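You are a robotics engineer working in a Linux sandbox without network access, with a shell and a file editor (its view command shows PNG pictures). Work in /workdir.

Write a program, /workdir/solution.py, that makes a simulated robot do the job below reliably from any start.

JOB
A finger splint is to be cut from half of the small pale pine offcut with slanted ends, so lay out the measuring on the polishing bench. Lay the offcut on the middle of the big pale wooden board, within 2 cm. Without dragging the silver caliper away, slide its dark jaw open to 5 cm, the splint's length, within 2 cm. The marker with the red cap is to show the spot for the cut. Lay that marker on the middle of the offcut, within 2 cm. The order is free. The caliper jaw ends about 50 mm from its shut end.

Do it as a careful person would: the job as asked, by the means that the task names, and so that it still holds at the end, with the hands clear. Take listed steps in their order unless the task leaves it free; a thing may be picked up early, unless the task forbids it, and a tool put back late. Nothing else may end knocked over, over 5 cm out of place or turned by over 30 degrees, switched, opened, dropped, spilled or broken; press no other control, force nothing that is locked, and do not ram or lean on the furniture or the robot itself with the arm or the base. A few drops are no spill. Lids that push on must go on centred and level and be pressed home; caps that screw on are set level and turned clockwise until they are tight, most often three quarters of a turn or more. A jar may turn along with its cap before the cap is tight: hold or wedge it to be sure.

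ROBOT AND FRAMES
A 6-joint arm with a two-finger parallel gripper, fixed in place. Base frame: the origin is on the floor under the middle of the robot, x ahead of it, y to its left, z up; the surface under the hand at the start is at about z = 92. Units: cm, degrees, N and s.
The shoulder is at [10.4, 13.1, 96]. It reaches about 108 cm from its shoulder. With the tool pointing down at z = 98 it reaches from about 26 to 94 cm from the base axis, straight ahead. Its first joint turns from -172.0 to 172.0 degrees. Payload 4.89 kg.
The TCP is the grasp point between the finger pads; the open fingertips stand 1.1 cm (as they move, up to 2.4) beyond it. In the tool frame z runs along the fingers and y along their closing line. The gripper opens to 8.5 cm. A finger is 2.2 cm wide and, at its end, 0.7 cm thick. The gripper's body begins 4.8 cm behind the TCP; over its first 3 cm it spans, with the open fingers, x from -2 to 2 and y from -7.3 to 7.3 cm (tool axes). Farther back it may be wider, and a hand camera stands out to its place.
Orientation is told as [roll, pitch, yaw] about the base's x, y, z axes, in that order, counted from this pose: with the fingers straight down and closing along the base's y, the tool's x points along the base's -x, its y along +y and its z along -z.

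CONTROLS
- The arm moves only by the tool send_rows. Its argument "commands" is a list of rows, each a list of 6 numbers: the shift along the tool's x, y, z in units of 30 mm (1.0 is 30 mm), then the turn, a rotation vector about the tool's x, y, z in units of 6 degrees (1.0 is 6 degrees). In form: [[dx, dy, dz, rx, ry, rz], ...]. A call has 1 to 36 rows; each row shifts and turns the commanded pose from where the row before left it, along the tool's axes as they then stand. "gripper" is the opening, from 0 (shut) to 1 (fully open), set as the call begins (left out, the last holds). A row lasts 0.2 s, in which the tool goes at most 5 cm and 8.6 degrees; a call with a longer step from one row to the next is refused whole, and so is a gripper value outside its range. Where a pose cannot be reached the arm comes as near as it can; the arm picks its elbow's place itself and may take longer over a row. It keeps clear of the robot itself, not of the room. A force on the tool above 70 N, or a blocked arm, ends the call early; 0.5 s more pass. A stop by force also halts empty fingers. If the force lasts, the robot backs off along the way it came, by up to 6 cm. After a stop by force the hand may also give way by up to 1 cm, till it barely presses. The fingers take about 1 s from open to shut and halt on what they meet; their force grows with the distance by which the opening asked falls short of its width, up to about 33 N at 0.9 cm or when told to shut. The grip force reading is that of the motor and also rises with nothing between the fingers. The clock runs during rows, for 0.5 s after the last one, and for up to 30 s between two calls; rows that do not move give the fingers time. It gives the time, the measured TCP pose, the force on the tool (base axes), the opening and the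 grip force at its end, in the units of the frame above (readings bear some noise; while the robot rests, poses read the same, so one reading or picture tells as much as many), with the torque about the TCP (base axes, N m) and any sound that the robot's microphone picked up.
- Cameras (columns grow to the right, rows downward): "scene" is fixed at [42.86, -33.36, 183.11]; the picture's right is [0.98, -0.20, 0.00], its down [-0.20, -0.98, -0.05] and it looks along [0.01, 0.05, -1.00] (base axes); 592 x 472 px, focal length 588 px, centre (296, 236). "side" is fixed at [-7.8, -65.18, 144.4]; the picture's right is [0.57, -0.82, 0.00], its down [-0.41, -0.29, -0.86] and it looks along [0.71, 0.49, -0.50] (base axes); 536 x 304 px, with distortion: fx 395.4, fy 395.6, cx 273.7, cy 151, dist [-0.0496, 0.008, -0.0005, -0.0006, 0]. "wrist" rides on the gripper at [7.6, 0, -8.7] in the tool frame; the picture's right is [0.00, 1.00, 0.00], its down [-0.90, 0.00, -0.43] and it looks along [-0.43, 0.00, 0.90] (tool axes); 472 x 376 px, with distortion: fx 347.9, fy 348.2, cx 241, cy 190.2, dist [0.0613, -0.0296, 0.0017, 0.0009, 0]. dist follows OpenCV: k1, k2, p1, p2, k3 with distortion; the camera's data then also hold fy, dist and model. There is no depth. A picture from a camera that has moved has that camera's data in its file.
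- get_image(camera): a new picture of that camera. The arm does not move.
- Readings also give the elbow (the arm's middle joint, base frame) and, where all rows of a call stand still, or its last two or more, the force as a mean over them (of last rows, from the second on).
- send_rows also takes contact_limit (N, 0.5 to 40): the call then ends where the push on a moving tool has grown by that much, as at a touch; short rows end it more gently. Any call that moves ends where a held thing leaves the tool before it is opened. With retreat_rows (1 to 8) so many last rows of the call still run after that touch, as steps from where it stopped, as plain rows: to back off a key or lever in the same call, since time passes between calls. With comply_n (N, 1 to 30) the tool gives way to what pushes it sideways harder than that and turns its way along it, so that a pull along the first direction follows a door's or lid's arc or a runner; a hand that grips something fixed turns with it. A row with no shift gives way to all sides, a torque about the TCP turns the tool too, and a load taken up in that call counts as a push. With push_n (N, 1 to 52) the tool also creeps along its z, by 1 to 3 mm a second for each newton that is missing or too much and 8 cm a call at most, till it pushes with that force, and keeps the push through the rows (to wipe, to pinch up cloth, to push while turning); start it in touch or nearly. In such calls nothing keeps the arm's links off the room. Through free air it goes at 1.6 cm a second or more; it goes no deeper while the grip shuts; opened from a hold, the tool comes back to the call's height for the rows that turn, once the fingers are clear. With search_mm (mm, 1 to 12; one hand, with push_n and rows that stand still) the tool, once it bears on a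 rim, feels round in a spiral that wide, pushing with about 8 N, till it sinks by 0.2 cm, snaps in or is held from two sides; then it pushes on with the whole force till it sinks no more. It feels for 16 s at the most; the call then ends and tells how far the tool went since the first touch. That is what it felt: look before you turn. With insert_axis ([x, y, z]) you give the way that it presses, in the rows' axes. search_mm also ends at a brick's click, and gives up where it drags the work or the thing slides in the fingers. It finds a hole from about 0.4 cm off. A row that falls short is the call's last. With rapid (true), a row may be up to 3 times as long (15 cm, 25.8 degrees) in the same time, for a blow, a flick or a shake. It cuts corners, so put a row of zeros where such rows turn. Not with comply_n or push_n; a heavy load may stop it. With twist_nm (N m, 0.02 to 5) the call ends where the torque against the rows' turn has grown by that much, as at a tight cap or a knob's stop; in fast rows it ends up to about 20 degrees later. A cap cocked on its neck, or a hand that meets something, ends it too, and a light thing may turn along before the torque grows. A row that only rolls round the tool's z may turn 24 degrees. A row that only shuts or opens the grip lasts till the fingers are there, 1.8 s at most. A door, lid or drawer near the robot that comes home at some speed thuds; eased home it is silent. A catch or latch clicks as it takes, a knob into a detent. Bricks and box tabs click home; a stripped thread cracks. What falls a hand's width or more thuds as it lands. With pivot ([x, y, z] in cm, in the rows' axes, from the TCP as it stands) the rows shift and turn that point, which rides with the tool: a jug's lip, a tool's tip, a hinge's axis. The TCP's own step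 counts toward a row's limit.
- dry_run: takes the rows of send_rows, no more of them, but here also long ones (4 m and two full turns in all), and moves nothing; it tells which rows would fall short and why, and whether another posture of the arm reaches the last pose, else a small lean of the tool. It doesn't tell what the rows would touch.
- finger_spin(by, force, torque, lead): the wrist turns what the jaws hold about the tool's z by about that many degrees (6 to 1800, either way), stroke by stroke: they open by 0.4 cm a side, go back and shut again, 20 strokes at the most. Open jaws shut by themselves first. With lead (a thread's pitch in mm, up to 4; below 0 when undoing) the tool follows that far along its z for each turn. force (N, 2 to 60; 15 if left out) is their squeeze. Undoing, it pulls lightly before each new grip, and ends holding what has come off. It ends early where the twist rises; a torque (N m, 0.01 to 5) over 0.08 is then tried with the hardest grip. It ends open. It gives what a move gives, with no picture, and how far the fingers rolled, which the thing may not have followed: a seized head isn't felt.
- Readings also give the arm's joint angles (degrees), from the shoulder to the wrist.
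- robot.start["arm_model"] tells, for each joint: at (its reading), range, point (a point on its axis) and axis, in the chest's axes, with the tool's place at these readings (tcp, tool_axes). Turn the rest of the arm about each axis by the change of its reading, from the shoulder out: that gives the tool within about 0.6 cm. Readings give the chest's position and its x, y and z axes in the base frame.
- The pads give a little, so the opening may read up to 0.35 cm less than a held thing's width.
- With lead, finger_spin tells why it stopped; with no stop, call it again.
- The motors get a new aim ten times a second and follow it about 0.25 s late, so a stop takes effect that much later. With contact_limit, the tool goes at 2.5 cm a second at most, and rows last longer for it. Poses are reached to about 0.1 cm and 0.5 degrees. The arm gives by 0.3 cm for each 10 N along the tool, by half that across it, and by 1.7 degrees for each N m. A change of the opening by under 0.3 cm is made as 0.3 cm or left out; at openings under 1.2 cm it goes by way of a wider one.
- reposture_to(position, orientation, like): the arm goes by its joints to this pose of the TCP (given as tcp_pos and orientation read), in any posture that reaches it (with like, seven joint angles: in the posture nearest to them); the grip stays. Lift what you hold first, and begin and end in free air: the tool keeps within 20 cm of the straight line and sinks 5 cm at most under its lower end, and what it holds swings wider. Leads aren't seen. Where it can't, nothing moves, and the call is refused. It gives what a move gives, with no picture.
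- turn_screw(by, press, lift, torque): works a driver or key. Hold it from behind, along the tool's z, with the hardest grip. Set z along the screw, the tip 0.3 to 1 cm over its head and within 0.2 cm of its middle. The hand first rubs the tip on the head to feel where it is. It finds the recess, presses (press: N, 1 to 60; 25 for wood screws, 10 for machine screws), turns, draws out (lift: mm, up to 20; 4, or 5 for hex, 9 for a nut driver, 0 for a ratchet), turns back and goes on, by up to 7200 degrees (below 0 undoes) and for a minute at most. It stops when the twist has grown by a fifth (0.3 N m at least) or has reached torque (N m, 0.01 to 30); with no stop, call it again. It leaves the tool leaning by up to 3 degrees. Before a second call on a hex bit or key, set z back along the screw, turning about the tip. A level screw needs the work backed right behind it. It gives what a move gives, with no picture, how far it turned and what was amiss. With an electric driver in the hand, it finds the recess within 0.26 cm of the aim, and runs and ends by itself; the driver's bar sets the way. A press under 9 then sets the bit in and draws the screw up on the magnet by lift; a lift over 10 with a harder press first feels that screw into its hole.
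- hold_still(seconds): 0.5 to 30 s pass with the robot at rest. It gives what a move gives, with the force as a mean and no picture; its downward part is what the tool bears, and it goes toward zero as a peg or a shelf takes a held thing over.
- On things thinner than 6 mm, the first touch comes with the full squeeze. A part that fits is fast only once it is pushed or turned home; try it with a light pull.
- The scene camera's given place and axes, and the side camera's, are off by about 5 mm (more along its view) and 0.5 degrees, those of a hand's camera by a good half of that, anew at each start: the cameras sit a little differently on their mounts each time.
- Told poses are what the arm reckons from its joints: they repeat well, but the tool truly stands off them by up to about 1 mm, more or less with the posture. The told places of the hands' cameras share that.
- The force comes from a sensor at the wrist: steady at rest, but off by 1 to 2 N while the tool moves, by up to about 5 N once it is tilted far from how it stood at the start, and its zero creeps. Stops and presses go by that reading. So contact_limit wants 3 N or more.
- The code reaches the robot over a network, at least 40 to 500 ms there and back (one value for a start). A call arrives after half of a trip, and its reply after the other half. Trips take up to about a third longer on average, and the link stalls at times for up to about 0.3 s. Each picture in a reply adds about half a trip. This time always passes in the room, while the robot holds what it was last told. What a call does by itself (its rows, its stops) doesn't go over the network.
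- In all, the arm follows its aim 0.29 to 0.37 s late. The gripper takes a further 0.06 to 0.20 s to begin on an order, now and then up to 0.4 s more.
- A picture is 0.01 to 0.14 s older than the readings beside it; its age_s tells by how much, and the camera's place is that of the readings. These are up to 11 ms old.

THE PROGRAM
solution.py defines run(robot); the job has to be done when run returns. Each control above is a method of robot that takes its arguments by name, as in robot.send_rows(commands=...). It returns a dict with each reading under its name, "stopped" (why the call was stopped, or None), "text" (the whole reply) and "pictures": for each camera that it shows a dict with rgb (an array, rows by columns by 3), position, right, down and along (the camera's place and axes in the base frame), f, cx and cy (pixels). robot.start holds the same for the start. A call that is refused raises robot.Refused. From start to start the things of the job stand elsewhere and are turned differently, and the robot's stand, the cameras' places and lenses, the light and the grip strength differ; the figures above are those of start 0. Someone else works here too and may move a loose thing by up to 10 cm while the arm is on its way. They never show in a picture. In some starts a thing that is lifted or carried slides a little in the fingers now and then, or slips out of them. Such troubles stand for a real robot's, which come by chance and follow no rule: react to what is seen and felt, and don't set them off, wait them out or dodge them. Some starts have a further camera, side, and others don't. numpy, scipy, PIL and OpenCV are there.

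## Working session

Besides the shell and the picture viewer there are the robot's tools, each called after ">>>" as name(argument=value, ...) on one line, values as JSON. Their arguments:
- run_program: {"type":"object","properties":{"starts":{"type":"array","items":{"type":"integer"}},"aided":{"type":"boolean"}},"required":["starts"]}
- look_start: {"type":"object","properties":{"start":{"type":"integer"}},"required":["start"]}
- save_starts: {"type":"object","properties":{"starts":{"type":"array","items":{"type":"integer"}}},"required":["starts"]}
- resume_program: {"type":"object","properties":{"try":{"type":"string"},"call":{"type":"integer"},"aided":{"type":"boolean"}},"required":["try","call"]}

Start 0 reads:
time_s: 0.0
tcp_pos: [59.54, -3.93, 111.92]
orientation: [0.0, 0.0, 0.0]
ft_force: [0.0, 0.0, 0.0]
moment: [0.0, 0.0, 0.0]
width: 8.5
grasp_force: 0.0
joint angles: [-18.7, 3.8, 0.0, 89.5, 93.3, 90.0, -18.7]
elbow: [8.89, -0.19, 138.4]
chest position: [-0.0, 0.0, 95.98]
chest axes: [[1.0, 0.0, 0.0], [0.0, 1.0, 0.0], [0.0, 0.0, 1.0]]
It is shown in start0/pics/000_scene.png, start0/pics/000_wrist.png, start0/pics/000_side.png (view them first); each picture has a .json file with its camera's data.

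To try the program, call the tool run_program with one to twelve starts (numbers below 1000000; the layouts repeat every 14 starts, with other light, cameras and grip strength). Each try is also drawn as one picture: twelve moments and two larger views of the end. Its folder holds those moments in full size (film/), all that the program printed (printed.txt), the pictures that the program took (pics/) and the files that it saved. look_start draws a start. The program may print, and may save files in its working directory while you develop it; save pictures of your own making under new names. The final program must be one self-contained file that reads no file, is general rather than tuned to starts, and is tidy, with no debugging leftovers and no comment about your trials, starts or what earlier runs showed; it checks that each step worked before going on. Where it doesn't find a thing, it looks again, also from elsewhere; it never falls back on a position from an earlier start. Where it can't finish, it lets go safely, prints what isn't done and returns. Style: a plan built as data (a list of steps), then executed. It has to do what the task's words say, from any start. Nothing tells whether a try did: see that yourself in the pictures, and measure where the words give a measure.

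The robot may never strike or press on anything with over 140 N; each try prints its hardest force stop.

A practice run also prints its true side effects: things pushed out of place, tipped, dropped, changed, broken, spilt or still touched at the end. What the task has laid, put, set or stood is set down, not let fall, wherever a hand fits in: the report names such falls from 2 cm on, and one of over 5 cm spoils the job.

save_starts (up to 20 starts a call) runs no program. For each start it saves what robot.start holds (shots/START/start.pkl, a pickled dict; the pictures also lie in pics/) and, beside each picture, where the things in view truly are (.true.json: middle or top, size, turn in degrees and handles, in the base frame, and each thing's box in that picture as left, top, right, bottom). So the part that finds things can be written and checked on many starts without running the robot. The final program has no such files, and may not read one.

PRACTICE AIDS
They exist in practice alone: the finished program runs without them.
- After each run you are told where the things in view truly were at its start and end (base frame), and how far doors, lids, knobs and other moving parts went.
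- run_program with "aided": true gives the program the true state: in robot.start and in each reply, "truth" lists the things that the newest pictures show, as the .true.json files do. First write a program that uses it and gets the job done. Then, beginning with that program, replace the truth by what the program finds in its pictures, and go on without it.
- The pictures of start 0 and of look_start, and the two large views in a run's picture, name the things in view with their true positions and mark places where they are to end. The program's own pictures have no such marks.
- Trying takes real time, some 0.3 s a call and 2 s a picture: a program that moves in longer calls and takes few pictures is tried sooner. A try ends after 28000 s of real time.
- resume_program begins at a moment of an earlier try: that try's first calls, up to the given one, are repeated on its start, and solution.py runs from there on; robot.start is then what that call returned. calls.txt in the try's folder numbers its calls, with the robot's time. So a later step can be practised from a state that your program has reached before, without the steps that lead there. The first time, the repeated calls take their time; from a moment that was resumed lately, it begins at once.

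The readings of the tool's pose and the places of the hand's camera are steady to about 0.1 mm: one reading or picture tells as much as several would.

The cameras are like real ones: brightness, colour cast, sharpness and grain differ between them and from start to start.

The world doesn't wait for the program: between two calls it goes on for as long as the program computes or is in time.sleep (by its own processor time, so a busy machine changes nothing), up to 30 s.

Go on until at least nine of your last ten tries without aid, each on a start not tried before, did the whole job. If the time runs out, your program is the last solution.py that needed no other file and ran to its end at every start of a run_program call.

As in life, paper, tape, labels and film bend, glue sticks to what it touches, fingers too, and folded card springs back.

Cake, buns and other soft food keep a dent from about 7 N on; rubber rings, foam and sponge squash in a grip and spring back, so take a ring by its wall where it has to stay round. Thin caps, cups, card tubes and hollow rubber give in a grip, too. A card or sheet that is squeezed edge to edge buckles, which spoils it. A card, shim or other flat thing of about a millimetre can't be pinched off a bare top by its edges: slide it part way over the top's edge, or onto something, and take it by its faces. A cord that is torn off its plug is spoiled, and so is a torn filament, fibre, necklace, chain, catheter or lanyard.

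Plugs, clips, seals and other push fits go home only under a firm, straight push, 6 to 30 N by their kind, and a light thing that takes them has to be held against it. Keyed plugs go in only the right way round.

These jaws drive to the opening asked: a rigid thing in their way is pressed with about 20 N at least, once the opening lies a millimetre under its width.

```bash
cd /workdir; ls -laR . | head -50; cat start0/pics/*.json; nproc; python3 -c "import cv2,scipy,numpy;print(cv2.__version__,scipy.__version__,numpy.__version__)"
```

```text
.:
total 16
drwxr-xr-x  4 agent agent 4096 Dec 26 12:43 .
drwxr-xr-x 22 root  root  4096 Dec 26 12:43 ..
drwxr-xr-x  2 agent agent 4096 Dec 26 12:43 pics
drwxr-xr-x  3 agent agent 4096 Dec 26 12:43 start0

./pics:
total 8
drwxr-xr-x 2 agent agent 4096 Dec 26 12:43 .
drwxr-xr-x 4 agent agent 4096 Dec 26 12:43 ..

./start0:
total 12
drwxr-xr-x 3 agent agent 4096 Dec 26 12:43 .
drwxr-xr-x 4 agent agent 4096 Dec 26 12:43 ..
drwxr-xr-x 2 agent agent 4096 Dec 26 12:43 pics

./start0/pics:
total 984
drwxr-xr-x 2 agent agent   4096 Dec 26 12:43 .
drwxr-xr-x 3 agent agent   4096 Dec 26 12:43 ..
-rw-r--r-- 1 agent agent    197 Jan  1  1970 000_scene.json
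-rw-r--r-- 1 agent agent 472286 Jan  1  1970 000_scene.png
-rw-r--r-- 1 agent agent    273 Jan  1  1970 000_side.json
-rw-r--r-- 1 agent agent 287730 Jan  1  1970 000_side.png
-rw-r--r-- 1 agent agent    271 Jan  1  1970 000_wrist.json
-rw-r--r-- 1 agent agent 220808 Jan  1  1970 000_wrist.png
{"position": [42.86, -33.36, 183.11], "right": [0.9801, -0.1984, 0.0], "down": [-0.1982, -0.9791, -0.0462], "along": [0.0092, 0.0453, -0.9989], "f": 588.5, "cx": 296.0, "cy": 236.0, "age_s": 0.039}{"position": [-7.8, -65.18, 144.4], "right": [0.5715, -0.8206, 0.0], "down": [-0.4127, -0.2874, -0.8643], "along": [0.7093, 0.494, -0.5029], "f": 395.4, "cx": 273.7, "cy": 151.0, "fy": 395.6, "dist": [-0.0496, 0.008, -0.0005, -0.0006, 0], "model": "radial", "age_s": 0.022}{"position": [51.85, -4.02, 120.6], "right": [-0.0005, 1.0, 0.0016], "down": [0.9029, -0.0003, 0.4298], "along": [0.4298, 0.0017, -0.9029], "f": 347.9, "cx": 241.0, "cy": 190.2, "fy": 348.2, "dist": [0.0613, -0.0296, 0.0017, 0.0009, 0], "model": "radial", "age_s": 0.035}2
4.12.0 1.16.1 2.3.5
```

View /workdir/start0/pics/000_scene.png

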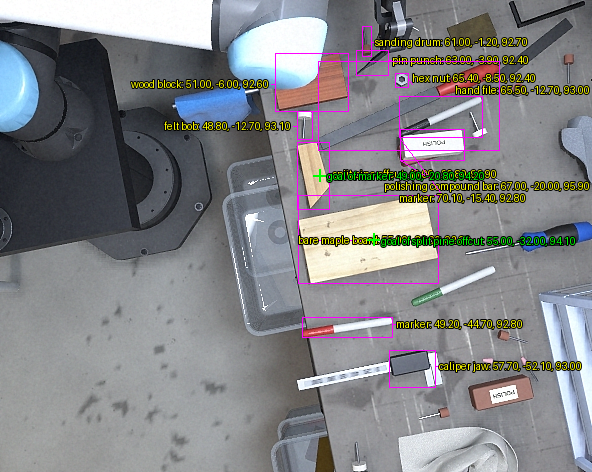

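View /workdir/start0/pics/000_wrist.png

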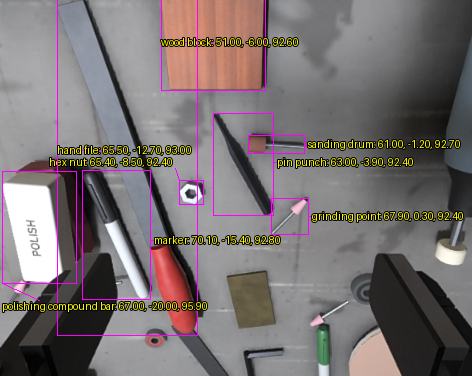

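View /workdir/start0/pics/000_side.png

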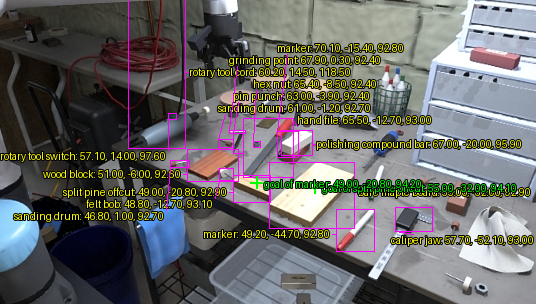

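>>> save_starts(starts=[0,1,2,3,4,5,6,7,8,9,10,11,12,13])

```text
shots/0: start.pkl, pics/000_scene.true.json, pics/000_wrist.true.json, pics/000_side.true.json
shots/1: start.pkl, pics/000_scene.true.json, pics/000_wrist.true.json, pics/000_side.true.json
shots/2: start.pkl, pics/000_scene.true.json, pics/000_wrist.true.json, pics/000_side.true.json
shots/3: start.pkl, pics/000_scene.true.json, pics/000_wrist.true.json, pics/000_side.true.json
shots/4: start.pkl, pics/000_scene.true.json, pics/000_wrist.true.json, pics/000_side.true.json
shots/5: start.pkl, pics/000_scene.true.json, pics/000_wrist.true.json, pics/000_side.true.json
shots/6: start.pkl, pics/000_scene.true.json, pics/000_wrist.true.json, pics/000_side.true.json
shots/7: start.pkl, pics/000_scene.true.json, pics/000_wrist.true.json, pics/000_side.true.json
shots/8: start.pkl, pics/000_scene.true.json, pics/000_wrist.true.json, pics/000_side.true.json
shots/9: start.pkl, pics/000_scene.true.json, pics/000_wrist.true.json, pics/000_side.true.json
shots/10: start.pkl, pics/000_scene.true.json, pics/000_wrist.true.json, pics/000_side.true.json
shots/11: start.pkl, pics/000_scene.true.json, pics/000_wrist.true.json, pics/000_side.true.json
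shots/12: start.pkl, pics/000_scene.true.json, pics/000_wrist.true.json, pics/000_side.true.json
shots/13: start.pkl, pics/000_scene.true.json, pics/000_wrist.true.json, pics/000_side.true.json
```

```bash
cd /workdir; ls -R shots/0 shots/1; cat shots/0/pics/000_scene.true.json; python3 -c "
import pickle
d=pickle.load(open('shots/0/start.pkl','rb'))
for k,v in d.items():
    if k=='pictures':
        for c,p in v.items(): print(c,{a:(b if a!='rgb' else b.shape) for a,b in p.items()})
    else: print(k,':',v)
"
```

```text
shots/0:
pics
start.pkl

shots/0/pics:
000_scene.json
000_scene.png
000_scene.true.json
000_side.json
000_side.png
000_side.true.json
000_wrist.json
000_wrist.png
000_wrist.true.json

shots/1:
pics
start.pkl

shots/1/pics:
000_scene.json
000_scene.png
000_scene.true.json
000_side.json
000_side.png
000_side.true.json
000_wrist.json
000_wrist.png
000_wrist.true.json
{"time_s": 0.0, "things": [{"name": "split pine offcut", "centre": [49.0, -20.8, 92.9], "size": [10.0, 3.6, 1.9], "yaw": -90.0, "tilt": 0, "foot_top_z": [92.0, 93.9], "box": [297, 142, 329, 209]}, {"name": "bare maple board", "centre": [55.0, -32.0, 92.9], "size": [20.0, 10.0, 1.8], "yaw": 180.0, "tilt": 0, "foot_top_z": [92.0, 93.8], "box": [298, 195, 438, 283]}, {"name": "caliper jaw", "centre": [57.7, -52.1, 93.0], "handles": [[57.5, -52.0, 93.1]], "moves": "slides", "axis": [-1.0, 0.0, 0.0], "now": -0.0, "shut_open": [0.0, 13.0], "box": [389, 350, 435, 387]}, {"name": "marker", "centre": [49.2, -44.7, 92.8], "size": [13.8, 1.4, 1.6], "yaw": 177.0, "tilt": 1, "foot_top_z": [91.9, 93.6], "box": [302, 317, 392, 337]}, {"name": "rotary tool cord", "centre": [60.2, 14.5, 118.5], "corners": [[63.6, 9.4, 153.7], [63.0, 18.4, 95.1], [46.8, 20.3, 92.4], [44.5, 15.5, 93.8]], "top_z": 156.7}, {"name":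 "sanding drum", "centre": [61.0, -1.2, 92.7], "size": [4.5, 1.4, 1.4], "yaw": -94.0, "tilt": 0, "foot_top_z": [92.0, 93.4], "box": [362, 26, 371, 56]}, {"name": "pin punch", "centre": [63.0, -3.9, 92.4], "size": [10.0, 0.9, 0.9], "yaw": -153.0, "tilt": 0, "foot_top_z": [92.0, 92.9], "box": [356, 50, 388, 75]}, {"name": "hex nut", "centre": [65.4, -8.5, 92.4], "size": [2.0, 1.7, 0.8], "yaw": 106.0, "tilt": 0, "foot_top_z": [92.0, 92.8], "box": [395, 73, 408, 87]}, {"name": "wood block", "centre": [51.0, -6.0, 92.6], "size": [11.0, 7.0, 1.2], "yaw": 180.0, "tilt": 0, "foot_top_z": [92.0, 93.2], "box": [275, 53, 348, 111]}, {"name": "grinding point", "centre": [67.9, 0.3, 92.4], "size": [4.6, 1.0, 1.0], "yaw": 144.0, "tilt": 6, "foot_top_z": [91.7, 93.1]}, {"name": "felt bob", "centre": [48.8, -12.7, 93.1], "size": [4.0, 2.2, 2.2], "yaw": 75.0, "tilt": 0, "foot_top_z": [92.0, 94.2], "box": [297, 111, 312, 139]}, {"name": "rotary tool switch", "centre": [57.1, 14.0, 97.6], "handles": [[57.2, 14.0, 97.8]], "moves": "slides", "axis": [-1.0, 0.0, 0.0], "now": 0.0, "shut_open": [0.0, 1.4]}, {"name": "hand file", "centre": [65.5, -12.7, 93.0], "size": [30.0, 2.8, 2.8], "yaw": -168.0, "tilt": 3, "foot_top_z": [90.9, 95.1], "box": [318, 61, 499, 150]}, {"name": "polishing compound bar", "centre": [67.0, -20.0, 95.9], "size": [9.0, 3.4, 2.6], "yaw": 175.0, "tilt": 0, "foot_top_z": [94.6, 97.2], "box": [400, 129, 464, 160]}, {"name": "sanding drum", "centre": [46.8, 1.0, 92.7], "size": [4.5, 1.4, 1.4], "yaw": 148.0, "tilt": 0, "foot_top_z": [92.0, 93.4]}, {"name": "marker", "centre": [70.1, -15.4, 92.8], "size": [13.8, 1.4, 1.6], "yaw": -167.0, "tilt": 1, "foot_top_z": [91.9, 93.6], "box": [399, 96, 482, 137]}]}stopped : None
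text : time_s: 0.0
tcp_pos: [59.54, -3.93, 111.92]
orientation: [0.0, 0.0, 0.0]
ft_force: [0.0, 0.0, 0.0]
moment: [0.0, 0.0, 0.0]
width: 8.5
grasp_force: 0.0
joint angles: [-18.7, 3.8, 0.0, 89.5, 93.3, 90.0, -18.7]
elbow: [8.89, -0.19, 138.4]
chest position: [-0.0, 0.0, 95.98]
chest axes: [[1.0, 0.0, 0.0], [0.0, 1.0, 0.0], [0.0, 0.0, 1.0]]
time_s : 0.0
tcp_pos : [59.54, -3.93, 111.92]
orientation : [0.0, 0.0, 0.0]
ft_force : [0.0, 0.0, 0.0]
moment : [0.0, 0.0, 0.0]
width : 8.5
grasp_force : 0.0
joint angles : [-18.7, 3.8, 0.0, 89.5, 93.3, 90.0, -18.7]
elbow : [8.89, -0.19, 138.4]
chest position : [-0.0, 0.0, 95.98]
chest axes : [[1.0, 0.0, 0.0], [0.0, 1.0, 0.0], [0.0, 0.0, 1.0]]
scene {'position': array([ 42.86, -33.36, 183.11]), 'right': array([ 0.9801, -0.1984,  0.    ]), 'down': array([-0.1982, -0.9791, -0.0462]), 'along': array([ 0.0092,  0.0453, -0.9989]), 'f': 588.5, 'cx': 296.0, 'cy': 236.0, 'age_s': 0.039, 'rgb': (472, 592, 3)}
wrist {'position': array([ 51.85,  -4.02, 120.6 ]), 'right': array([-5.0e-04,  1.0e+00,  1.6e-03]), 'down': array([ 9.029e-01, -3.000e-04,  4.298e-01]), 'along': array([ 0.4298,  0.0017, -0.9029]), 'f': 347.9, 'cx': 241.0, 'cy': 190.2, 'fy': 348.2, 'dist': array([ 0.0613, -0.0296,  0.0017,  0.0009,  0.    ]), 'model': 'radial', 'age_s': 0.035, 'rgb': (376, 472, 3)}
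side {'position': array([ -7.8 , -65.18, 144.4 ]), 'right': array([ 0.5715, -0.8206,  0.    ]), 'down': array([-0.4127, -0.2874, -0.8643]), 'along': array([ 0.7093,  0.494 , -0.5029]), 'f': 395.4, 'cx': 273.7, 'cy': 151.0, 'fy': 395.6, 'dist': array([-0.0496,  0.008 , -0.0005, -0.0006,  0.    ]), 'model': 'radial', 'age_s': 0.022, 'rgb': (304, 536, 3)}
arm_model : {'at': [-18.66, 3.85, 0.0, 89.47, 93.32, 90.0, -18.65], 'range': [[-170.0, 170.0], [-95.0, 112.0], [0.0, 0.0], [2.0, 164.0], [-66.0, 273.0], [-170.0, 170.0], [-175.0, 175.0]], 'point': [[6.0, 0.0, 0.0], [10.42, 13.07, 0.0], [10.42, 13.07, 0.0], [8.92, -0.25, 42.4], [46.0, -12.77, 40.14], [50.07, -0.74, 40.14], [59.54, -3.94, 30.14]], 'axis': [[0.0, 0.0, 1.0], [0.32, 0.9474, 0.0], [0.0, 0.0, 0.0], [0.32, 0.9474, 0.0], [-0.32, -0.9474, 0.0], [-0.9474, 0.32, -0.0002], [0.0002, 0.0, -1.0]], 'slides': [False, False, False, False, False, False, False], 'tcp': [59.54, -3.94, 15.94], 'tool_axes': [[-1.0, 0.0002, -0.0002], [0.0002, 1.0, 0.0], [0.0002, 0.0, -1.0]]}
```

```bash
cd /workdir; cat > summ.py <<'E'
import pickle,json,glob,sys,os
import numpy as np
for s in map(int,sys.argv[1:]):
    d=pickle.load(open(f'shots/{s}/start.pkl','rb'))
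    print('==',s,d['tcp_pos'],d['orientation'],list(d['pictures']),d['chest position'],d['joint angles'])
    p=d['pictures']['scene'];print('  scene',p['position'],p['right'],p['along'],p['f'],p['rgb'].shape, p.get('dist'))
    p=d['pictures']['wrist'];print('  wrist',p['position']-d['tcp_pos'],p['along'],p['f'],p['rgb'].shape)
    th={}
    for f in glob.glob(f'shots/{s}/pics/*.true.json'):
        for t in json.load(open(f))['things']: th[(t['name'],tuple(t['centre']))]=t
    for k,t in sorted(th.items()):
        if any(w in k[0] for w in ['offcut','board','caliper','marker']):
            print('   ',{a:b for a,b in t.items() if a not in('box',)})
    print('   others:',sorted(set(k[0] for k in th)))
E
python3 summ.py $(seq 0 13)
python3 -c "
import cv2,numpy as np
for g in range(4):
    ims=[]
    for s in range(g*4,min(14,g*4+4)):
        im=cv2.imread(f'shots/{s}/pics/000_scene.png'); im=cv2.resize(im,None,fx=1.4,fy=1.4,interpolation=cv2.INTER_CUBIC)
        c=np.zeros((700,860,3),np.uint8); c[:min(700,im.shape[0]),:min(860,im.shape[1])]=im[:700,:860]; cv2.putText(c,str(s),(10,30),0,1,(0,255,255),2); ims.append(c)
    while len(ims)<4: ims.append(np.zeros_like(ims[0]))
    cv2.imwrite(f'/tmp/m{g}.png',np.vstack([np.hstack(ims[:2]),np.hstack(ims[2:])]))
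"
```

```text
== 0 [59.54, -3.93, 111.92] [0.0, 0.0, 0.0] ['scene', 'wrist', 'side'] [-0.0, 0.0, 95.98] [-18.7, 3.8, 0.0, 89.5, 93.3, 90.0, -18.7]
  scene [ 42.86 -33.36 183.11] [ 0.9801 -0.1984  0.    ] [ 0.0092  0.0453 -0.9989] 588.5 (472, 592, 3) None
  wrist [-7.69 -0.09  8.68] [ 0.4298  0.0017 -0.9029] 347.9 (376, 472, 3)
    {'name': 'bare maple board', 'centre': [55.0, -32.0, 92.9], 'size': [20.0, 10.0, 1.8], 'yaw': 180.0, 'tilt': 0, 'foot_top_z': [92.0, 93.8]}
    {'name': 'caliper jaw', 'centre': [57.7, -52.1, 93.0], 'handles': [[57.5, -52.0, 93.1]], 'moves': 'slides', 'axis': [-1.0, 0.0, 0.0], 'now': -0.0, 'shut_open': [0.0, 13.0]}
    {'name': 'marker', 'centre': [49.2, -44.7, 92.8], 'size': [13.8, 1.4, 1.6], 'yaw': 177.0, 'tilt': 1, 'foot_top_z': [91.9, 93.6]}
    {'name': 'marker', 'centre': [70.1, -15.4, 92.8], 'size': [13.8, 1.4, 1.6], 'yaw': -167.0, 'tilt': 1, 'foot_top_z': [91.9, 93.6]}
    {'name': 'split pine offcut', 'centre': [49.0, -20.8, 92.9], 'size': [10.0, 3.6, 1.9], 'yaw': -90.0, 'tilt': 0, 'foot_top_z': [92.0, 93.9]}
   others: ['bare maple board', 'caliper jaw', 'felt bob', 'grinding point', 'hand file', 'hex nut', 'marker', 'pin punch', 'polishing compound bar', 'rotary tool cord', 'rotary tool switch', 'sanding drum', 'split pine offcut', 'wood block']
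== 1 [18.27, -40.09, 115.17] [0.0, 0.0, 0.0] ['scene', 'wrist', 'side'] [-0.02, 0.0, 96.01] [-91.6, -12.8, 0.0, 100.0, 87.2, 90.0, -91.6]
  scene [ 46.3  -23.83 184.46] [-0.944  0.33   0.   ] [-0.0528 -0.1511 -0.9871] 648.4 (472, 592, 3) None
  wrist [-7.59  0.06  8.65] [ 4.283e-01 -7.000e-04 -9.037e-01] 347.9 (376, 472, 3)
    {'name': 'bare maple board', 'centre': [55.0, -37.0, 92.9], 'size': [20.0, 10.0, 1.8], 'yaw': 180.0, 'tilt': 0, 'foot_top_z': [92.0, 93.8]}
    {'name': 'caliper jaw', 'centre': [57.7, -57.1, 93.0], 'handles': [[57.5, -57.0, 93.1]], 'moves': 'slides', 'axis': [-1.0, 0.0, 0.0], 'now': -0.0, 'shut_open': [0.0, 13.0]}
    {'name': 'marker', 'centre': [52.4, -51.1, 92.8], 'size': [13.8, 1.4, 1.6], 'yaw': 177.0, 'tilt': 1, 'foot_top_z': [91.9, 93.6]}
    {'name': 'slide caliper', 'centre': [51.0, -58.7, 92.2], 'size': [22.0, 5.0, 0.4], 'yaw': 180.0, 'tilt': 0, 'foot_top_z': [92.0, 92.4]}
    {'name': 'split pine offcut', 'centre': [49.0, -25.8, 92.9], 'size': [10.0, 3.6, 1.9], 'yaw': -90.0, 'tilt': 0, 'foot_top_z': [92.0, 93.9]}
   others: ['bare maple board', 'caliper jaw', 'felt bob', 'marker', 'slide caliper', 'split pine offcut']
== 2 [57.66, 6.16, 115.11] [0.0, -0.1, 0.0] ['scene', 'wrist', 'side'] [0.01, 0.01, 96.0] [-8.1, 1.4, 0.0, 87.4, 88.9, 90.0, -8.1]
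  scene [ 41.26 -31.78 186.73] [-0.9998  0.     -0.022 ] [ 0.022   0.0219 -0.9995] 529.4 (472, 592, 3) None
  wrist [-7.78  0.07  8.67] [ 0.4315  0.0021 -0.902 ] 347.9 (376, 472, 3)
    {'name': 'bare maple board', 'centre': [55.0, -32.0, 92.9], 'size': [20.0, 10.0, 1.8], 'yaw': 180.0, 'tilt': 0, 'foot_top_z': [92.0, 93.8]}
    {'name': 'caliper jaw', 'centre': [57.7, -52.1, 93.0], 'handles': [[57.5, -52.0, 93.1]], 'moves': 'slides', 'axis': [-1.0, 0.0, 0.0], 'now': -0.0, 'shut_open': [0.0, 13.0]}
    {'name': 'marker', 'centre': [48.4, -44.6, 92.8], 'size': [13.8, 1.4, 1.6], 'yaw': 177.0, 'tilt': 1, 'foot_top_z': [91.9, 93.6]}
    {'name': 'split pine offcut', 'centre': [49.0, -20.8, 92.9], 'size': [10.0, 3.6, 1.9], 'yaw': -90.0, 'tilt': 0, 'foot_top_z': [92.0, 93.9]}
   others: ['ball bearing', 'bare maple board', 'caliper jaw', 'felt bob', 'felt polishing bob', 'grinding point', 'hex nut', 'marker', 'pin punch', 'rotary tool', 'rotary tool cord', 'rotary tool switch', 'sanding drum', 'split pine offcut', 'wood block']
== 3 [54.85, -11.36, 119.0] [0.0, 0.0, 0.1] ['scene', 'wrist', 'side'] [-0.01, -0.01, 96.0] [-28.6, -0.8, 0.0, 83.9, 83.1, 90.0, -28.6]
  scene [ 33.99 -46.58 182.65] [ 0.9012 -0.4335  0.    ] [ 0.0824  0.1712 -0.9818] 648.4 (472, 592, 3) None
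  wrist [-7.53  0.07  8.67] [ 4.283e-01 -5.000e-04 -9.036e-01] 347.9 (376, 472, 3)
    {'name': 'bare maple board', 'centre': [50.0, -37.0, 92.9], 'size': [20.0, 10.0, 1.8], 'yaw': 180.0, 'tilt': 0, 'foot_top_z': [92.0, 93.8]}
    {'name': 'caliper jaw', 'centre': [52.7, -57.1, 93.0], 'handles': [[52.5, -57.0, 93.1]], 'moves': 'slides', 'axis': [-1.0, 0.0, 0.0], 'now': -0.0, 'shut_open': [0.0, 13.0]}
    {'name': 'marker', 'centre': [45.5, -48.4, 92.8], 'size': [13.8, 1.4, 1.6], 'yaw': 177.0, 'tilt': 1, 'foot_top_z': [91.9, 93.6]}
    {'name': 'marker', 'centre': [65.1, -20.4, 92.8], 'size': [13.8, 1.4, 1.6], 'yaw': -167.0, 'tilt': 1, 'foot_top_z': [91.9, 93.6]}
    {'name': 'split pine offcut', 'centre': [44.0, -25.8, 92.9], 'size': [10.0, 3.6, 1.9], 'yaw': -90.0, 'tilt': 0, 'foot_top_z': [92.0, 93.9]}
   others: ['bare maple board', 'caliper jaw', 'felt bob', 'grinding point', 'hand file', 'hex nut', 'marker', 'pin punch', 'polishing compound bar', 'rotary tool cord', 'rotary tool switch', 'sanding drum', 'split pine offcut', 'wood block']
== 4 [47.48, -22.53, 119.27] [0.0, 0.2, -0.2] ['scene', 'wrist', 'side'] [-0.0, -0.01, 96.0] [-44.9, -4.7, 0.0, 87.2, 82.3, 90.2, -44.7]
  scene [ 46.31 -54.59 181.22] [ 0.9999 -0.0106  0.    ] [ 0.0024  0.2213 -0.9752] 648.4 (472, 592, 3) None
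  wrist [-7.57 -0.05  8.73] [ 0.4263 -0.0016 -0.9046] 347.9 (376, 472, 3)
    {'name': 'bare maple board', 'centre': [55.0, -37.0, 92.9], 'size': [20.0, 10.0, 1.8], 'yaw': 180.0, 'tilt': 0, 'foot_top_z': [92.0, 93.8]}
    {'name': 'caliper jaw', 'centre': [57.7, -57.1, 93.0], 'handles': [[57.5, -57.0, 93.1]], 'moves': 'slides', 'axis': [-1.0, 0.0, 0.0], 'now': -0.0, 'shut_open': [0.0, 13.0]}
    {'name': 'marker', 'centre': [50.3, -51.3, 92.8], 'size': [13.8, 1.4, 1.6], 'yaw': 177.0, 'tilt': 1, 'foot_top_z': [91.9, 93.6]}
    {'name': 'marker', 'centre': [70.1, -20.5, 92.8], 'size': [13.8, 1.4, 1.6], 'yaw': -167.0, 'tilt': 1, 'foot_top_z': [91.9, 93.6]}
    {'name': 'split pine offcut', 'centre': [49.0, -25.8, 92.9], 'size': [10.0, 3.6, 1.9], 'yaw': -90.0, 'tilt': 0, 'foot_top_z': [92.0, 93.9]}
   others: ['bare maple board', 'caliper jaw', 'felt bob', 'grinding point', 'hand file', 'hex nut', 'marker', 'pin punch', 'polishing compound bar', 'rotary tool cord', 'sanding drum', 'split pine offcut', 'wood block']
== 5 [51.76, -21.62, 117.55] [0.0, 0.0, 0.0] ['scene', 'wrist', 'side'] [-0.0, 0.0, 95.99] [-40.6, -0.4, 0.0, 85.6, 85.2, 90.0, -40.6]
  scene [ 34.77 -49.23 178.81] [ 0.6862 -0.7274  0.    ] [ 0.2418  0.2281 -0.9431] 648.4 (472, 592, 3) None
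  wrist [-7.69  0.09  8.69] [ 0.43   -0.0017 -0.9028] 347.9 (376, 472, 3)
    {'name': 'bare maple board', 'centre': [55.0, -27.0, 92.9], 'size': [20.0, 10.0, 1.8], 'yaw': 180.0, 'tilt': 0, 'foot_top_z': [92.0, 93.8]}
    {'name': 'caliper jaw', 'centre': [57.7, -47.1, 93.0], 'handles': [[57.5, -47.0, 93.1]], 'moves': 'slides', 'axis': [-1.0, 0.0, 0.0], 'now': -0.0, 'shut_open': [0.0, 13.0]}
    {'name': 'marker', 'centre': [48.3, -38.5, 92.8], 'size': [13.8, 1.4, 1.6], 'yaw': 177.0, 'tilt': 1, 'foot_top_z': [91.9, 93.6]}
    {'name': 'marker', 'centre': [66.6, -36.8, 92.8], 'size': [13.8, 1.4, 1.6], 'yaw': -168.0, 'tilt': 1, 'foot_top_z': [91.9, 93.6]}
    {'name': 'marker', 'centre': [70.1, -10.5, 92.8], 'size': [13.8, 1.4, 1.6], 'yaw': -167.0, 'tilt': 1, 'foot_top_z': [91.9, 93.6]}
    {'name': 'slide caliper', 'centre': [51.0, -48.7, 92.2], 'size': [22.0, 5.0, 0.4], 'yaw': 180.0, 'tilt': 0, 'foot_top_z': [92.0, 92.4]}
    {'name': 'split pine offcut', 'centre': [49.0, -15.8, 92.9], 'size': [10.0, 3.6, 1.9], 'yaw': -90.0, 'tilt': 0, 'foot_top_z': [92.0, 93.9]}
   others: ['bare maple board', 'caliper jaw', 'felt bob', 'grinding point', 'hand file', 'hex nut', 'marker', 'polishing compound bar', 'sanding drum', 'slide caliper', 'split pine offcut', 'wood block']
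== 6 [17.67, -51.09, 113.59] [0.0, 0.0, 0.0] ['scene', 'wrist', 'side'] [0.01, 0.01, 95.99] [-91.9, 2.0, 0.0, 89.0, 91.0, 90.0, -91.9]
  scene [ 32.62 -18.88 184.53] [-0.7265 -0.6872  0.    ] [ 0.1351 -0.1428 -0.9805] 469.2 (472, 592, 3) None
  wrist [-7.55 -0.03  8.7 ] [ 4.300e-01 -1.000e-04 -9.028e-01] 347.9 (376, 472, 3)
    {'name': 'bare maple board', 'centre': [55.0, -32.0, 92.9], 'size': [20.0, 10.0, 1.8], 'yaw': 180.0, 'tilt': 0, 'foot_top_z': [92.0, 93.8]}
    {'name': 'caliper jaw', 'centre': [57.7, -52.1, 93.0], 'handles': [[57.5, -52.0, 93.1]], 'moves': 'slides', 'axis': [-1.0, 0.0, 0.0], 'now': -0.0, 'shut_open': [0.0, 13.0]}
    {'name': 'marker', 'centre': [48.2, -44.9, 92.8], 'size': [13.8, 1.4, 1.6], 'yaw': 177.0, 'tilt': 1, 'foot_top_z': [91.9, 93.6]}
    {'name': 'slide caliper', 'centre': [51.0, -53.7, 92.2], 'size': [22.0, 5.0, 0.4], 'yaw': 180.0, 'tilt': 0, 'foot_top_z': [92.0, 92.4]}
    {'name': 'split pine offcut', 'centre': [49.0, -20.8, 92.9], 'size': [10.0, 3.6, 1.9], 'yaw': -90.0, 'tilt': 0, 'foot_top_z': [92.0, 93.9]}
   others: ['ball bearing', 'bare maple board', 'caliper jaw', 'felt bob', 'hex nut', 'marker', 'slide caliper', 'split pine offcut']
== 7 [43.7, -34.04, 114.19] [0.0, 0.0, 0.0] ['scene', 'wrist', 'side'] [0.01, 0.0, 96.0] [-57.4, -0.3, 0.0, 90.5, 90.2, 90.0, -57.4]
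  scene [ 58.64  -1.13 177.78] [-0.849   0.5283  0.    ] [-0.2274 -0.3655 -0.9026] 635.5 (472, 592, 3) None
  wrist [-7.75  0.02  8.67] [ 4.307e-01  7.000e-04 -9.025e-01] 347.9 (376, 472, 3)
    {'name': 'bare maple board', 'centre': [55.0, -32.0, 92.9], 'size': [20.0, 10.0, 1.8], 'yaw': 180.0, 'tilt': 0, 'foot_top_z': [92.0, 93.8]}
    {'name': 'caliper jaw', 'centre': [57.7, -52.1, 93.0], 'handles': [[57.5, -52.0, 93.1]], 'moves': 'slides', 'axis': [-1.0, 0.0, 0.0], 'now': -0.0, 'shut_open': [0.0, 13.0]}
    {'name': 'marker', 'centre': [49.9, -45.0, 92.8], 'size': [13.8, 1.4, 1.6], 'yaw': 177.0, 'tilt': 1, 'foot_top_z': [91.9, 93.6]}
    {'name': 'marker', 'centre': [66.6, -41.8, 92.8], 'size': [13.8, 1.4, 1.6], 'yaw': -168.0, 'tilt': 1, 'foot_top_z': [91.9, 93.6]}
    {'name': 'marker', 'centre': [70.1, -15.4, 92.8], 'size': [13.8, 1.4, 1.6], 'yaw': -167.0, 'tilt': 1, 'foot_top_z': [91.9, 93.6]}
    {'name': 'slide caliper', 'centre': [51.0, -53.7, 92.2], 'size': [22.0, 5.0, 0.4], 'yaw': 180.0, 'tilt': 0, 'foot_top_z': [92.0, 92.4]}
    {'name': 'split pine offcut', 'centre': [49.0, -20.8, 92.9], 'size': [10.0, 3.6, 1.9], 'yaw': -90.0, 'tilt': 0, 'foot_top_z': [92.0, 93.9]}
   others: ['bare maple board', 'caliper jaw', 'felt bob', 'grinding point', 'marker', 'polishing compound bar', 'sanding drum', 'slide caliper', 'split pine offcut', 'wood block']
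== 8 [35.47, -31.94, 112.76] [0.0, 0.0, 0.0] ['scene', 'wrist', 'side'] [0.01, 0.01, 95.98] [-65.3, -10.7, 0.0, 101.9, 91.2, 90.0, -65.3]
  scene [ 61.05 -10.22 179.29] [-0.7765  0.6301  0.    ] [-0.2451 -0.302  -0.9213] 603.8 (472, 592, 3) None
  wrist [-7.56  0.06  8.64] [ 0.4292 -0.0014 -0.9032] 347.9 (376, 472, 3)
    {'name': 'bare maple board', 'centre': [55.0, -37.0, 92.9], 'size': [20.0, 10.0, 1.8], 'yaw': 180.0, 'tilt': 0, 'foot_top_z': [92.0, 93.8]}
    {'name': 'caliper jaw', 'centre': [57.7, -57.1, 93.0], 'handles': [[57.5, -57.0, 93.1]], 'moves': 'slides', 'axis': [-1.0, 0.0, 0.0], 'now': -0.0, 'shut_open': [0.0, 13.0]}
    {'name': 'marker', 'centre': [50.9, -49.1, 92.8], 'size': [13.8, 1.4, 1.6], 'yaw': 177.0, 'tilt': 1, 'foot_top_z': [91.9, 93.6]}
    {'name': 'marker', 'centre': [66.6, -46.8, 92.8], 'size': [13.8, 1.4, 1.6], 'yaw': -168.0, 'tilt': 1, 'foot_top_z': [91.9, 93.6]}
    {'name': 'marker', 'centre': [70.1, -20.4, 92.8], 'size': [13.8, 1.4, 1.6], 'yaw': -167.0, 'tilt': 1, 'foot_top_z': [91.9, 93.6]}
    {'name': 'slide caliper', 'centre': [51.0, -58.7, 92.2], 'size': [22.0, 5.0, 0.4], 'yaw': 180.0, 'tilt': 0, 'foot_top_z': [92.0, 92.4]}
    {'name': 'split pine offcut', 'centre': [49.0, -25.8, 92.9], 'size': [10.0, 3.6, 1.9], 'yaw': -90.0, 'tilt': 0, 'foot_top_z': [92.0, 93.9]}
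   others: ['bare maple board', 'caliper jaw', 'felt bob', 'hex nut', 'marker', 'pin punch', 'polishing cloth', 'polishing compound bar', 'sanding drum', 'slide caliper', 'split pine offcut', 'wood block']
== 9 [43.86, -31.82, 121.37] [0.0, -0.1, 0.0] ['scene', 'wrist', 'side'] [-0.0, 0.02, 95.99] [-55.8, -1.4, 0.0, 81.0, 79.7, 89.9, -55.8]
  scene [ 54.83  -4.84 180.73] [-0.8335  0.5525  0.    ] [-0.1733 -0.2615 -0.9495] 617.9 (472, 592, 3) None
  wrist [-7.63  0.13  8.66] [ 4.314e-01 -4.000e-04 -9.021e-01] 347.9 (376, 472, 3)
    {'name': 'bare maple board', 'centre': [55.0, -27.0, 92.9], 'size': [20.0, 10.0, 1.8], 'yaw': 180.0, 'tilt': 0, 'foot_top_z': [92.0, 93.8]}
    {'name': 'caliper jaw', 'centre': [57.7, -47.1, 93.0], 'handles': [[57.5, -47.0, 93.1]], 'moves': 'slides', 'axis': [-1.0, 0.0, 0.0], 'now': -0.0, 'shut_open': [0.0, 13.0]}
    {'name': 'marker', 'centre': [48.5, -40.5, 92.8], 'size': [13.8, 1.4, 1.6], 'yaw': 177.0, 'tilt': 1, 'foot_top_z': [91.9, 93.6]}
    {'name': 'marker', 'centre': [66.6, -36.8, 92.8], 'size': [13.8, 1.4, 1.6], 'yaw': -168.0, 'tilt': 1, 'foot_top_z': [91.9, 93.6]}
    {'name': 'marker', 'centre': [70.1, -10.4, 92.8], 'size': [13.8, 1.4, 1.6], 'yaw': -167.0, 'tilt': 1, 'foot_top_z': [91.9, 93.6]}
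    {'name': 'slide caliper', 'centre': [51.0, -48.7, 92.2], 'size': [22.0, 5.0, 0.4], 'yaw': 180.0, 'tilt': 0, 'foot_top_z': [92.0, 92.4]}
    {'name': 'split pine offcut', 'centre': [49.0, -15.8, 92.9], 'size': [10.0, 3.6, 1.9], 'yaw': -90.0, 'tilt': 0, 'foot_top_z': [92.0, 93.9]}
   others: ['bare maple board', 'caliper jaw', 'felt bob', 'grinding point', 'hex nut', 'marker', 'polishing compound bar', 'sanding drum', 'slide caliper', 'split pine offcut', 'wood block']
== 10 [55.0, -10.8, 119.7] [0.0, 0.0, 0.0] ['scene', 'wrist', 'side'] [0.01, 0.01, 96.0] [-27.9, -0.7, 0.0, 82.7, 82.1, 90.0, -27.9]
  scene [ 34.29 -53.68 180.35] [ 0.8704 -0.4923  0.    ] [ 0.1453  0.257  -0.9554] 635.6 (472, 592, 3) None
  wrist [-7.68  0.1   8.69] [ 0.4306  0.0016 -0.9026] 347.9 (376, 472, 3)
    {'name': 'bare maple board', 'centre': [55.0, -37.0, 92.9], 'size': [20.0, 10.0, 1.8], 'yaw': 180.0, 'tilt': 0, 'foot_top_z': [92.0, 93.8]}
    {'name': 'caliper jaw', 'centre': [57.7, -57.1, 93.0], 'handles': [[57.5, -57.0, 93.1]], 'moves': 'slides', 'axis': [-1.0, 0.0, 0.0], 'now': -0.0, 'shut_open': [0.0, 13.0]}
    {'name': 'marker', 'centre': [50.4, -49.9, 92.8], 'size': [13.8, 1.4, 1.6], 'yaw': 177.0, 'tilt': 1, 'foot_top_z': [91.9, 93.6]}
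    {'name': 'split pine offcut', 'centre': [49.0, -25.8, 92.9], 'size': [10.0, 3.6, 1.9], 'yaw': -90.0, 'tilt': 0, 'foot_top_z': [92.0, 93.9]}
   others: ['bare maple board', 'caliper jaw', 'felt bob', 'grinding point', 'hand file', 'hex nut', 'marker', 'pin punch', 'polishing compound bar', 'rotary tool', 'rotary tool cord', 'rotary tool switch', 'sanding drum', 'split pine offcut', 'wood block']
== 11 [20.02, -52.34, 109.52] [0.0, 0.0, 0.0] ['scene', 'wrist', 'side'] [0.02, -0.01, 95.99] [119.3, -84.4, 0.0, 53.4, -31.0, 90.0, 119.3]
  scene [ 32.87 -50.85 181.05] [ 0.9638 -0.2667  0.    ] [ 0.0935  0.3378 -0.9366] 648.4 (472, 592, 3) None
  wrist [-7.63 -0.09  8.65] [ 4.302e-01  5.000e-04 -9.027e-01] 347.9 (376, 472, 3)
    {'name': 'bare maple board', 'centre': [50.0, -27.0, 92.9], 'size': [20.0, 10.0, 1.8], 'yaw': 180.0, 'tilt': 0, 'foot_top_z': [92.0, 93.8]}
    {'name': 'caliper jaw', 'centre': [52.7, -47.1, 93.0], 'handles': [[52.5, -47.0, 93.1]], 'moves': 'slides', 'axis': [-1.0, 0.0, 0.0], 'now': -0.0, 'shut_open': [0.0, 13.0]}
    {'name': 'marker', 'centre': [46.3, -39.6, 92.8], 'size': [13.8, 1.4, 1.6], 'yaw': 177.0, 'tilt': 1, 'foot_top_z': [91.9, 93.6]}
    {'name': 'slide caliper', 'centre': [46.0, -48.7, 92.2], 'size': [22.0, 5.0, 0.4], 'yaw': 180.0, 'tilt': 0, 'foot_top_z': [92.0, 92.4]}
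    {'name': 'split pine offcut', 'centre': [44.0, -15.8, 92.9], 'size': [10.0, 3.6, 1.9], 'yaw': -90.0, 'tilt': 0, 'foot_top_z': [92.0, 93.9]}
   others: ['ball bearing', 'bare maple board', 'caliper jaw', 'felt bob', 'hex nut', 'marker', 'rag', 'sanding drum', 'slide caliper', 'split pine offcut']
== 12 [46.42, -26.34, 111.67] [-0.1, 0.0, 0.0] ['scene', 'wrist', 'side'] [0.01, 0.0, 95.99] [-49.2, -3.8, 0.0, 97.5, 93.8, 90.0, -49.2]
  scene [ 52.77 -38.61 182.24] [0.8213 0.5704 0.    ] [-0.1276  0.1837 -0.9747] 471.0 (472, 592, 3) None
  wrist [-7.55  0.06  8.66] [ 4.309e-01 -1.000e-04 -9.024e-01] 347.9 (376, 472, 3)
    {'name': 'bare maple board', 'centre': [55.0, -27.0, 92.9], 'size': [20.0, 10.0, 1.8], 'yaw': 180.0, 'tilt': 0, 'foot_top_z': [92.0, 93.8]}
    {'name': 'caliper jaw', 'centre': [57.7, -47.1, 93.0], 'handles': [[57.5, -47.0, 93.1]], 'moves': 'slides', 'axis': [-1.0, 0.0, 0.0], 'now': -0.0, 'shut_open': [0.0, 13.0]}
    {'name': 'marker', 'centre': [48.9, -39.5, 92.8], 'size': [13.8, 1.4, 1.6], 'yaw': 177.0, 'tilt': 1, 'foot_top_z': [91.9, 93.6]}
    {'name': 'marker', 'centre': [66.6, -36.8, 92.8], 'size': [13.8, 1.4, 1.6], 'yaw': -168.0, 'tilt': 1, 'foot_top_z': [91.9, 93.6]}
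    {'name': 'marker', 'centre': [70.1, -10.4, 92.8], 'size': [13.8, 1.4, 1.6], 'yaw': -167.0, 'tilt': 1, 'foot_top_z': [91.9, 93.6]}
    {'name': 'slide caliper', 'centre': [51.0, -48.7, 92.2], 'size': [22.0, 5.0, 0.4], 'yaw': 180.0, 'tilt': 0, 'foot_top_z': [92.0, 92.4]}
    {'name': 'split pine offcut', 'centre': [49.0, -15.8, 92.9], 'size': [10.0, 3.6, 1.9], 'yaw': -90.0, 'tilt': 0, 'foot_top_z': [92.0, 93.9]}
   others: ['bare maple board', 'caliper jaw', 'felt bob', 'grinding point', 'hand file', 'hex nut', 'marker', 'polishing compound bar', 'sanding drum', 'slide caliper', 'split pine offcut', 'wood block']
== 13 [34.91, -28.55, 116.53] [0.0, 0.0, 0.0] ['scene', 'wrist', 'side'] [-0.0, 0.02, 95.99] [-63.9, -14.5, 0.0, 99.2, 84.7, 90.0, -63.9]
  scene [ 44.76 -36.03 183.71] [0.9847 0.1745 0.    ] [-0.0156  0.0882 -0.996 ] 483.5 (472, 592, 3) None
  wrist [-7.68 -0.09  8.69] [ 4.307e-01  8.000e-04 -9.025e-01] 347.9 (376, 472, 3)
    {'name': 'bare maple board', 'centre': [55.0, -32.0, 92.9], 'size': [20.0, 10.0, 1.8], 'yaw': 180.0, 'tilt': 0, 'foot_top_z': [92.0, 93.8]}
    {'name': 'caliper jaw', 'centre': [57.7, -52.1, 93.0], 'handles': [[57.5, -52.0, 93.1]], 'moves': 'slides', 'axis': [-1.0, 0.0, 0.0], 'now': -0.0, 'shut_open': [0.0, 13.0]}
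    {'name': 'marker', 'centre': [49.1, -43.4, 92.8], 'size': [13.8, 1.4, 1.6], 'yaw': 177.0, 'tilt': 1, 'foot_top_z': [91.9, 93.6]}
    {'name': 'marker', 'centre': [66.6, -41.8, 92.8], 'size': [13.8, 1.4, 1.6], 'yaw': -168.0, 'tilt': 1, 'foot_top_z': [91.9, 93.6]}
    {'name': 'marker', 'centre': [70.1, -15.5, 92.8], 'size': [13.8, 1.4, 1.6], 'yaw': -167.0, 'tilt': 1, 'foot_top_z': [91.9, 93.6]}
    {'name': 'slide caliper', 'centre': [51.0, -53.7, 92.2], 'size': [22.0, 5.0, 0.4], 'yaw': 180.0, 'tilt': 0, 'foot_top_z': [92.0, 92.4]}
    {'name': 'split pine offcut', 'centre': [49.0, -20.8, 92.9], 'size': [10.0, 3.6, 1.9], 'yaw': -90.0, 'tilt': 0, 'foot_top_z': [92.0, 93.9]}
   others: ['bare maple board', 'caliper jaw', 'felt bob', 'hex nut', 'marker', 'polishing cloth', 'polishing compound bar', 'sanding drum', 'slide caliper', 'split pine offcut', 'wood block']
```

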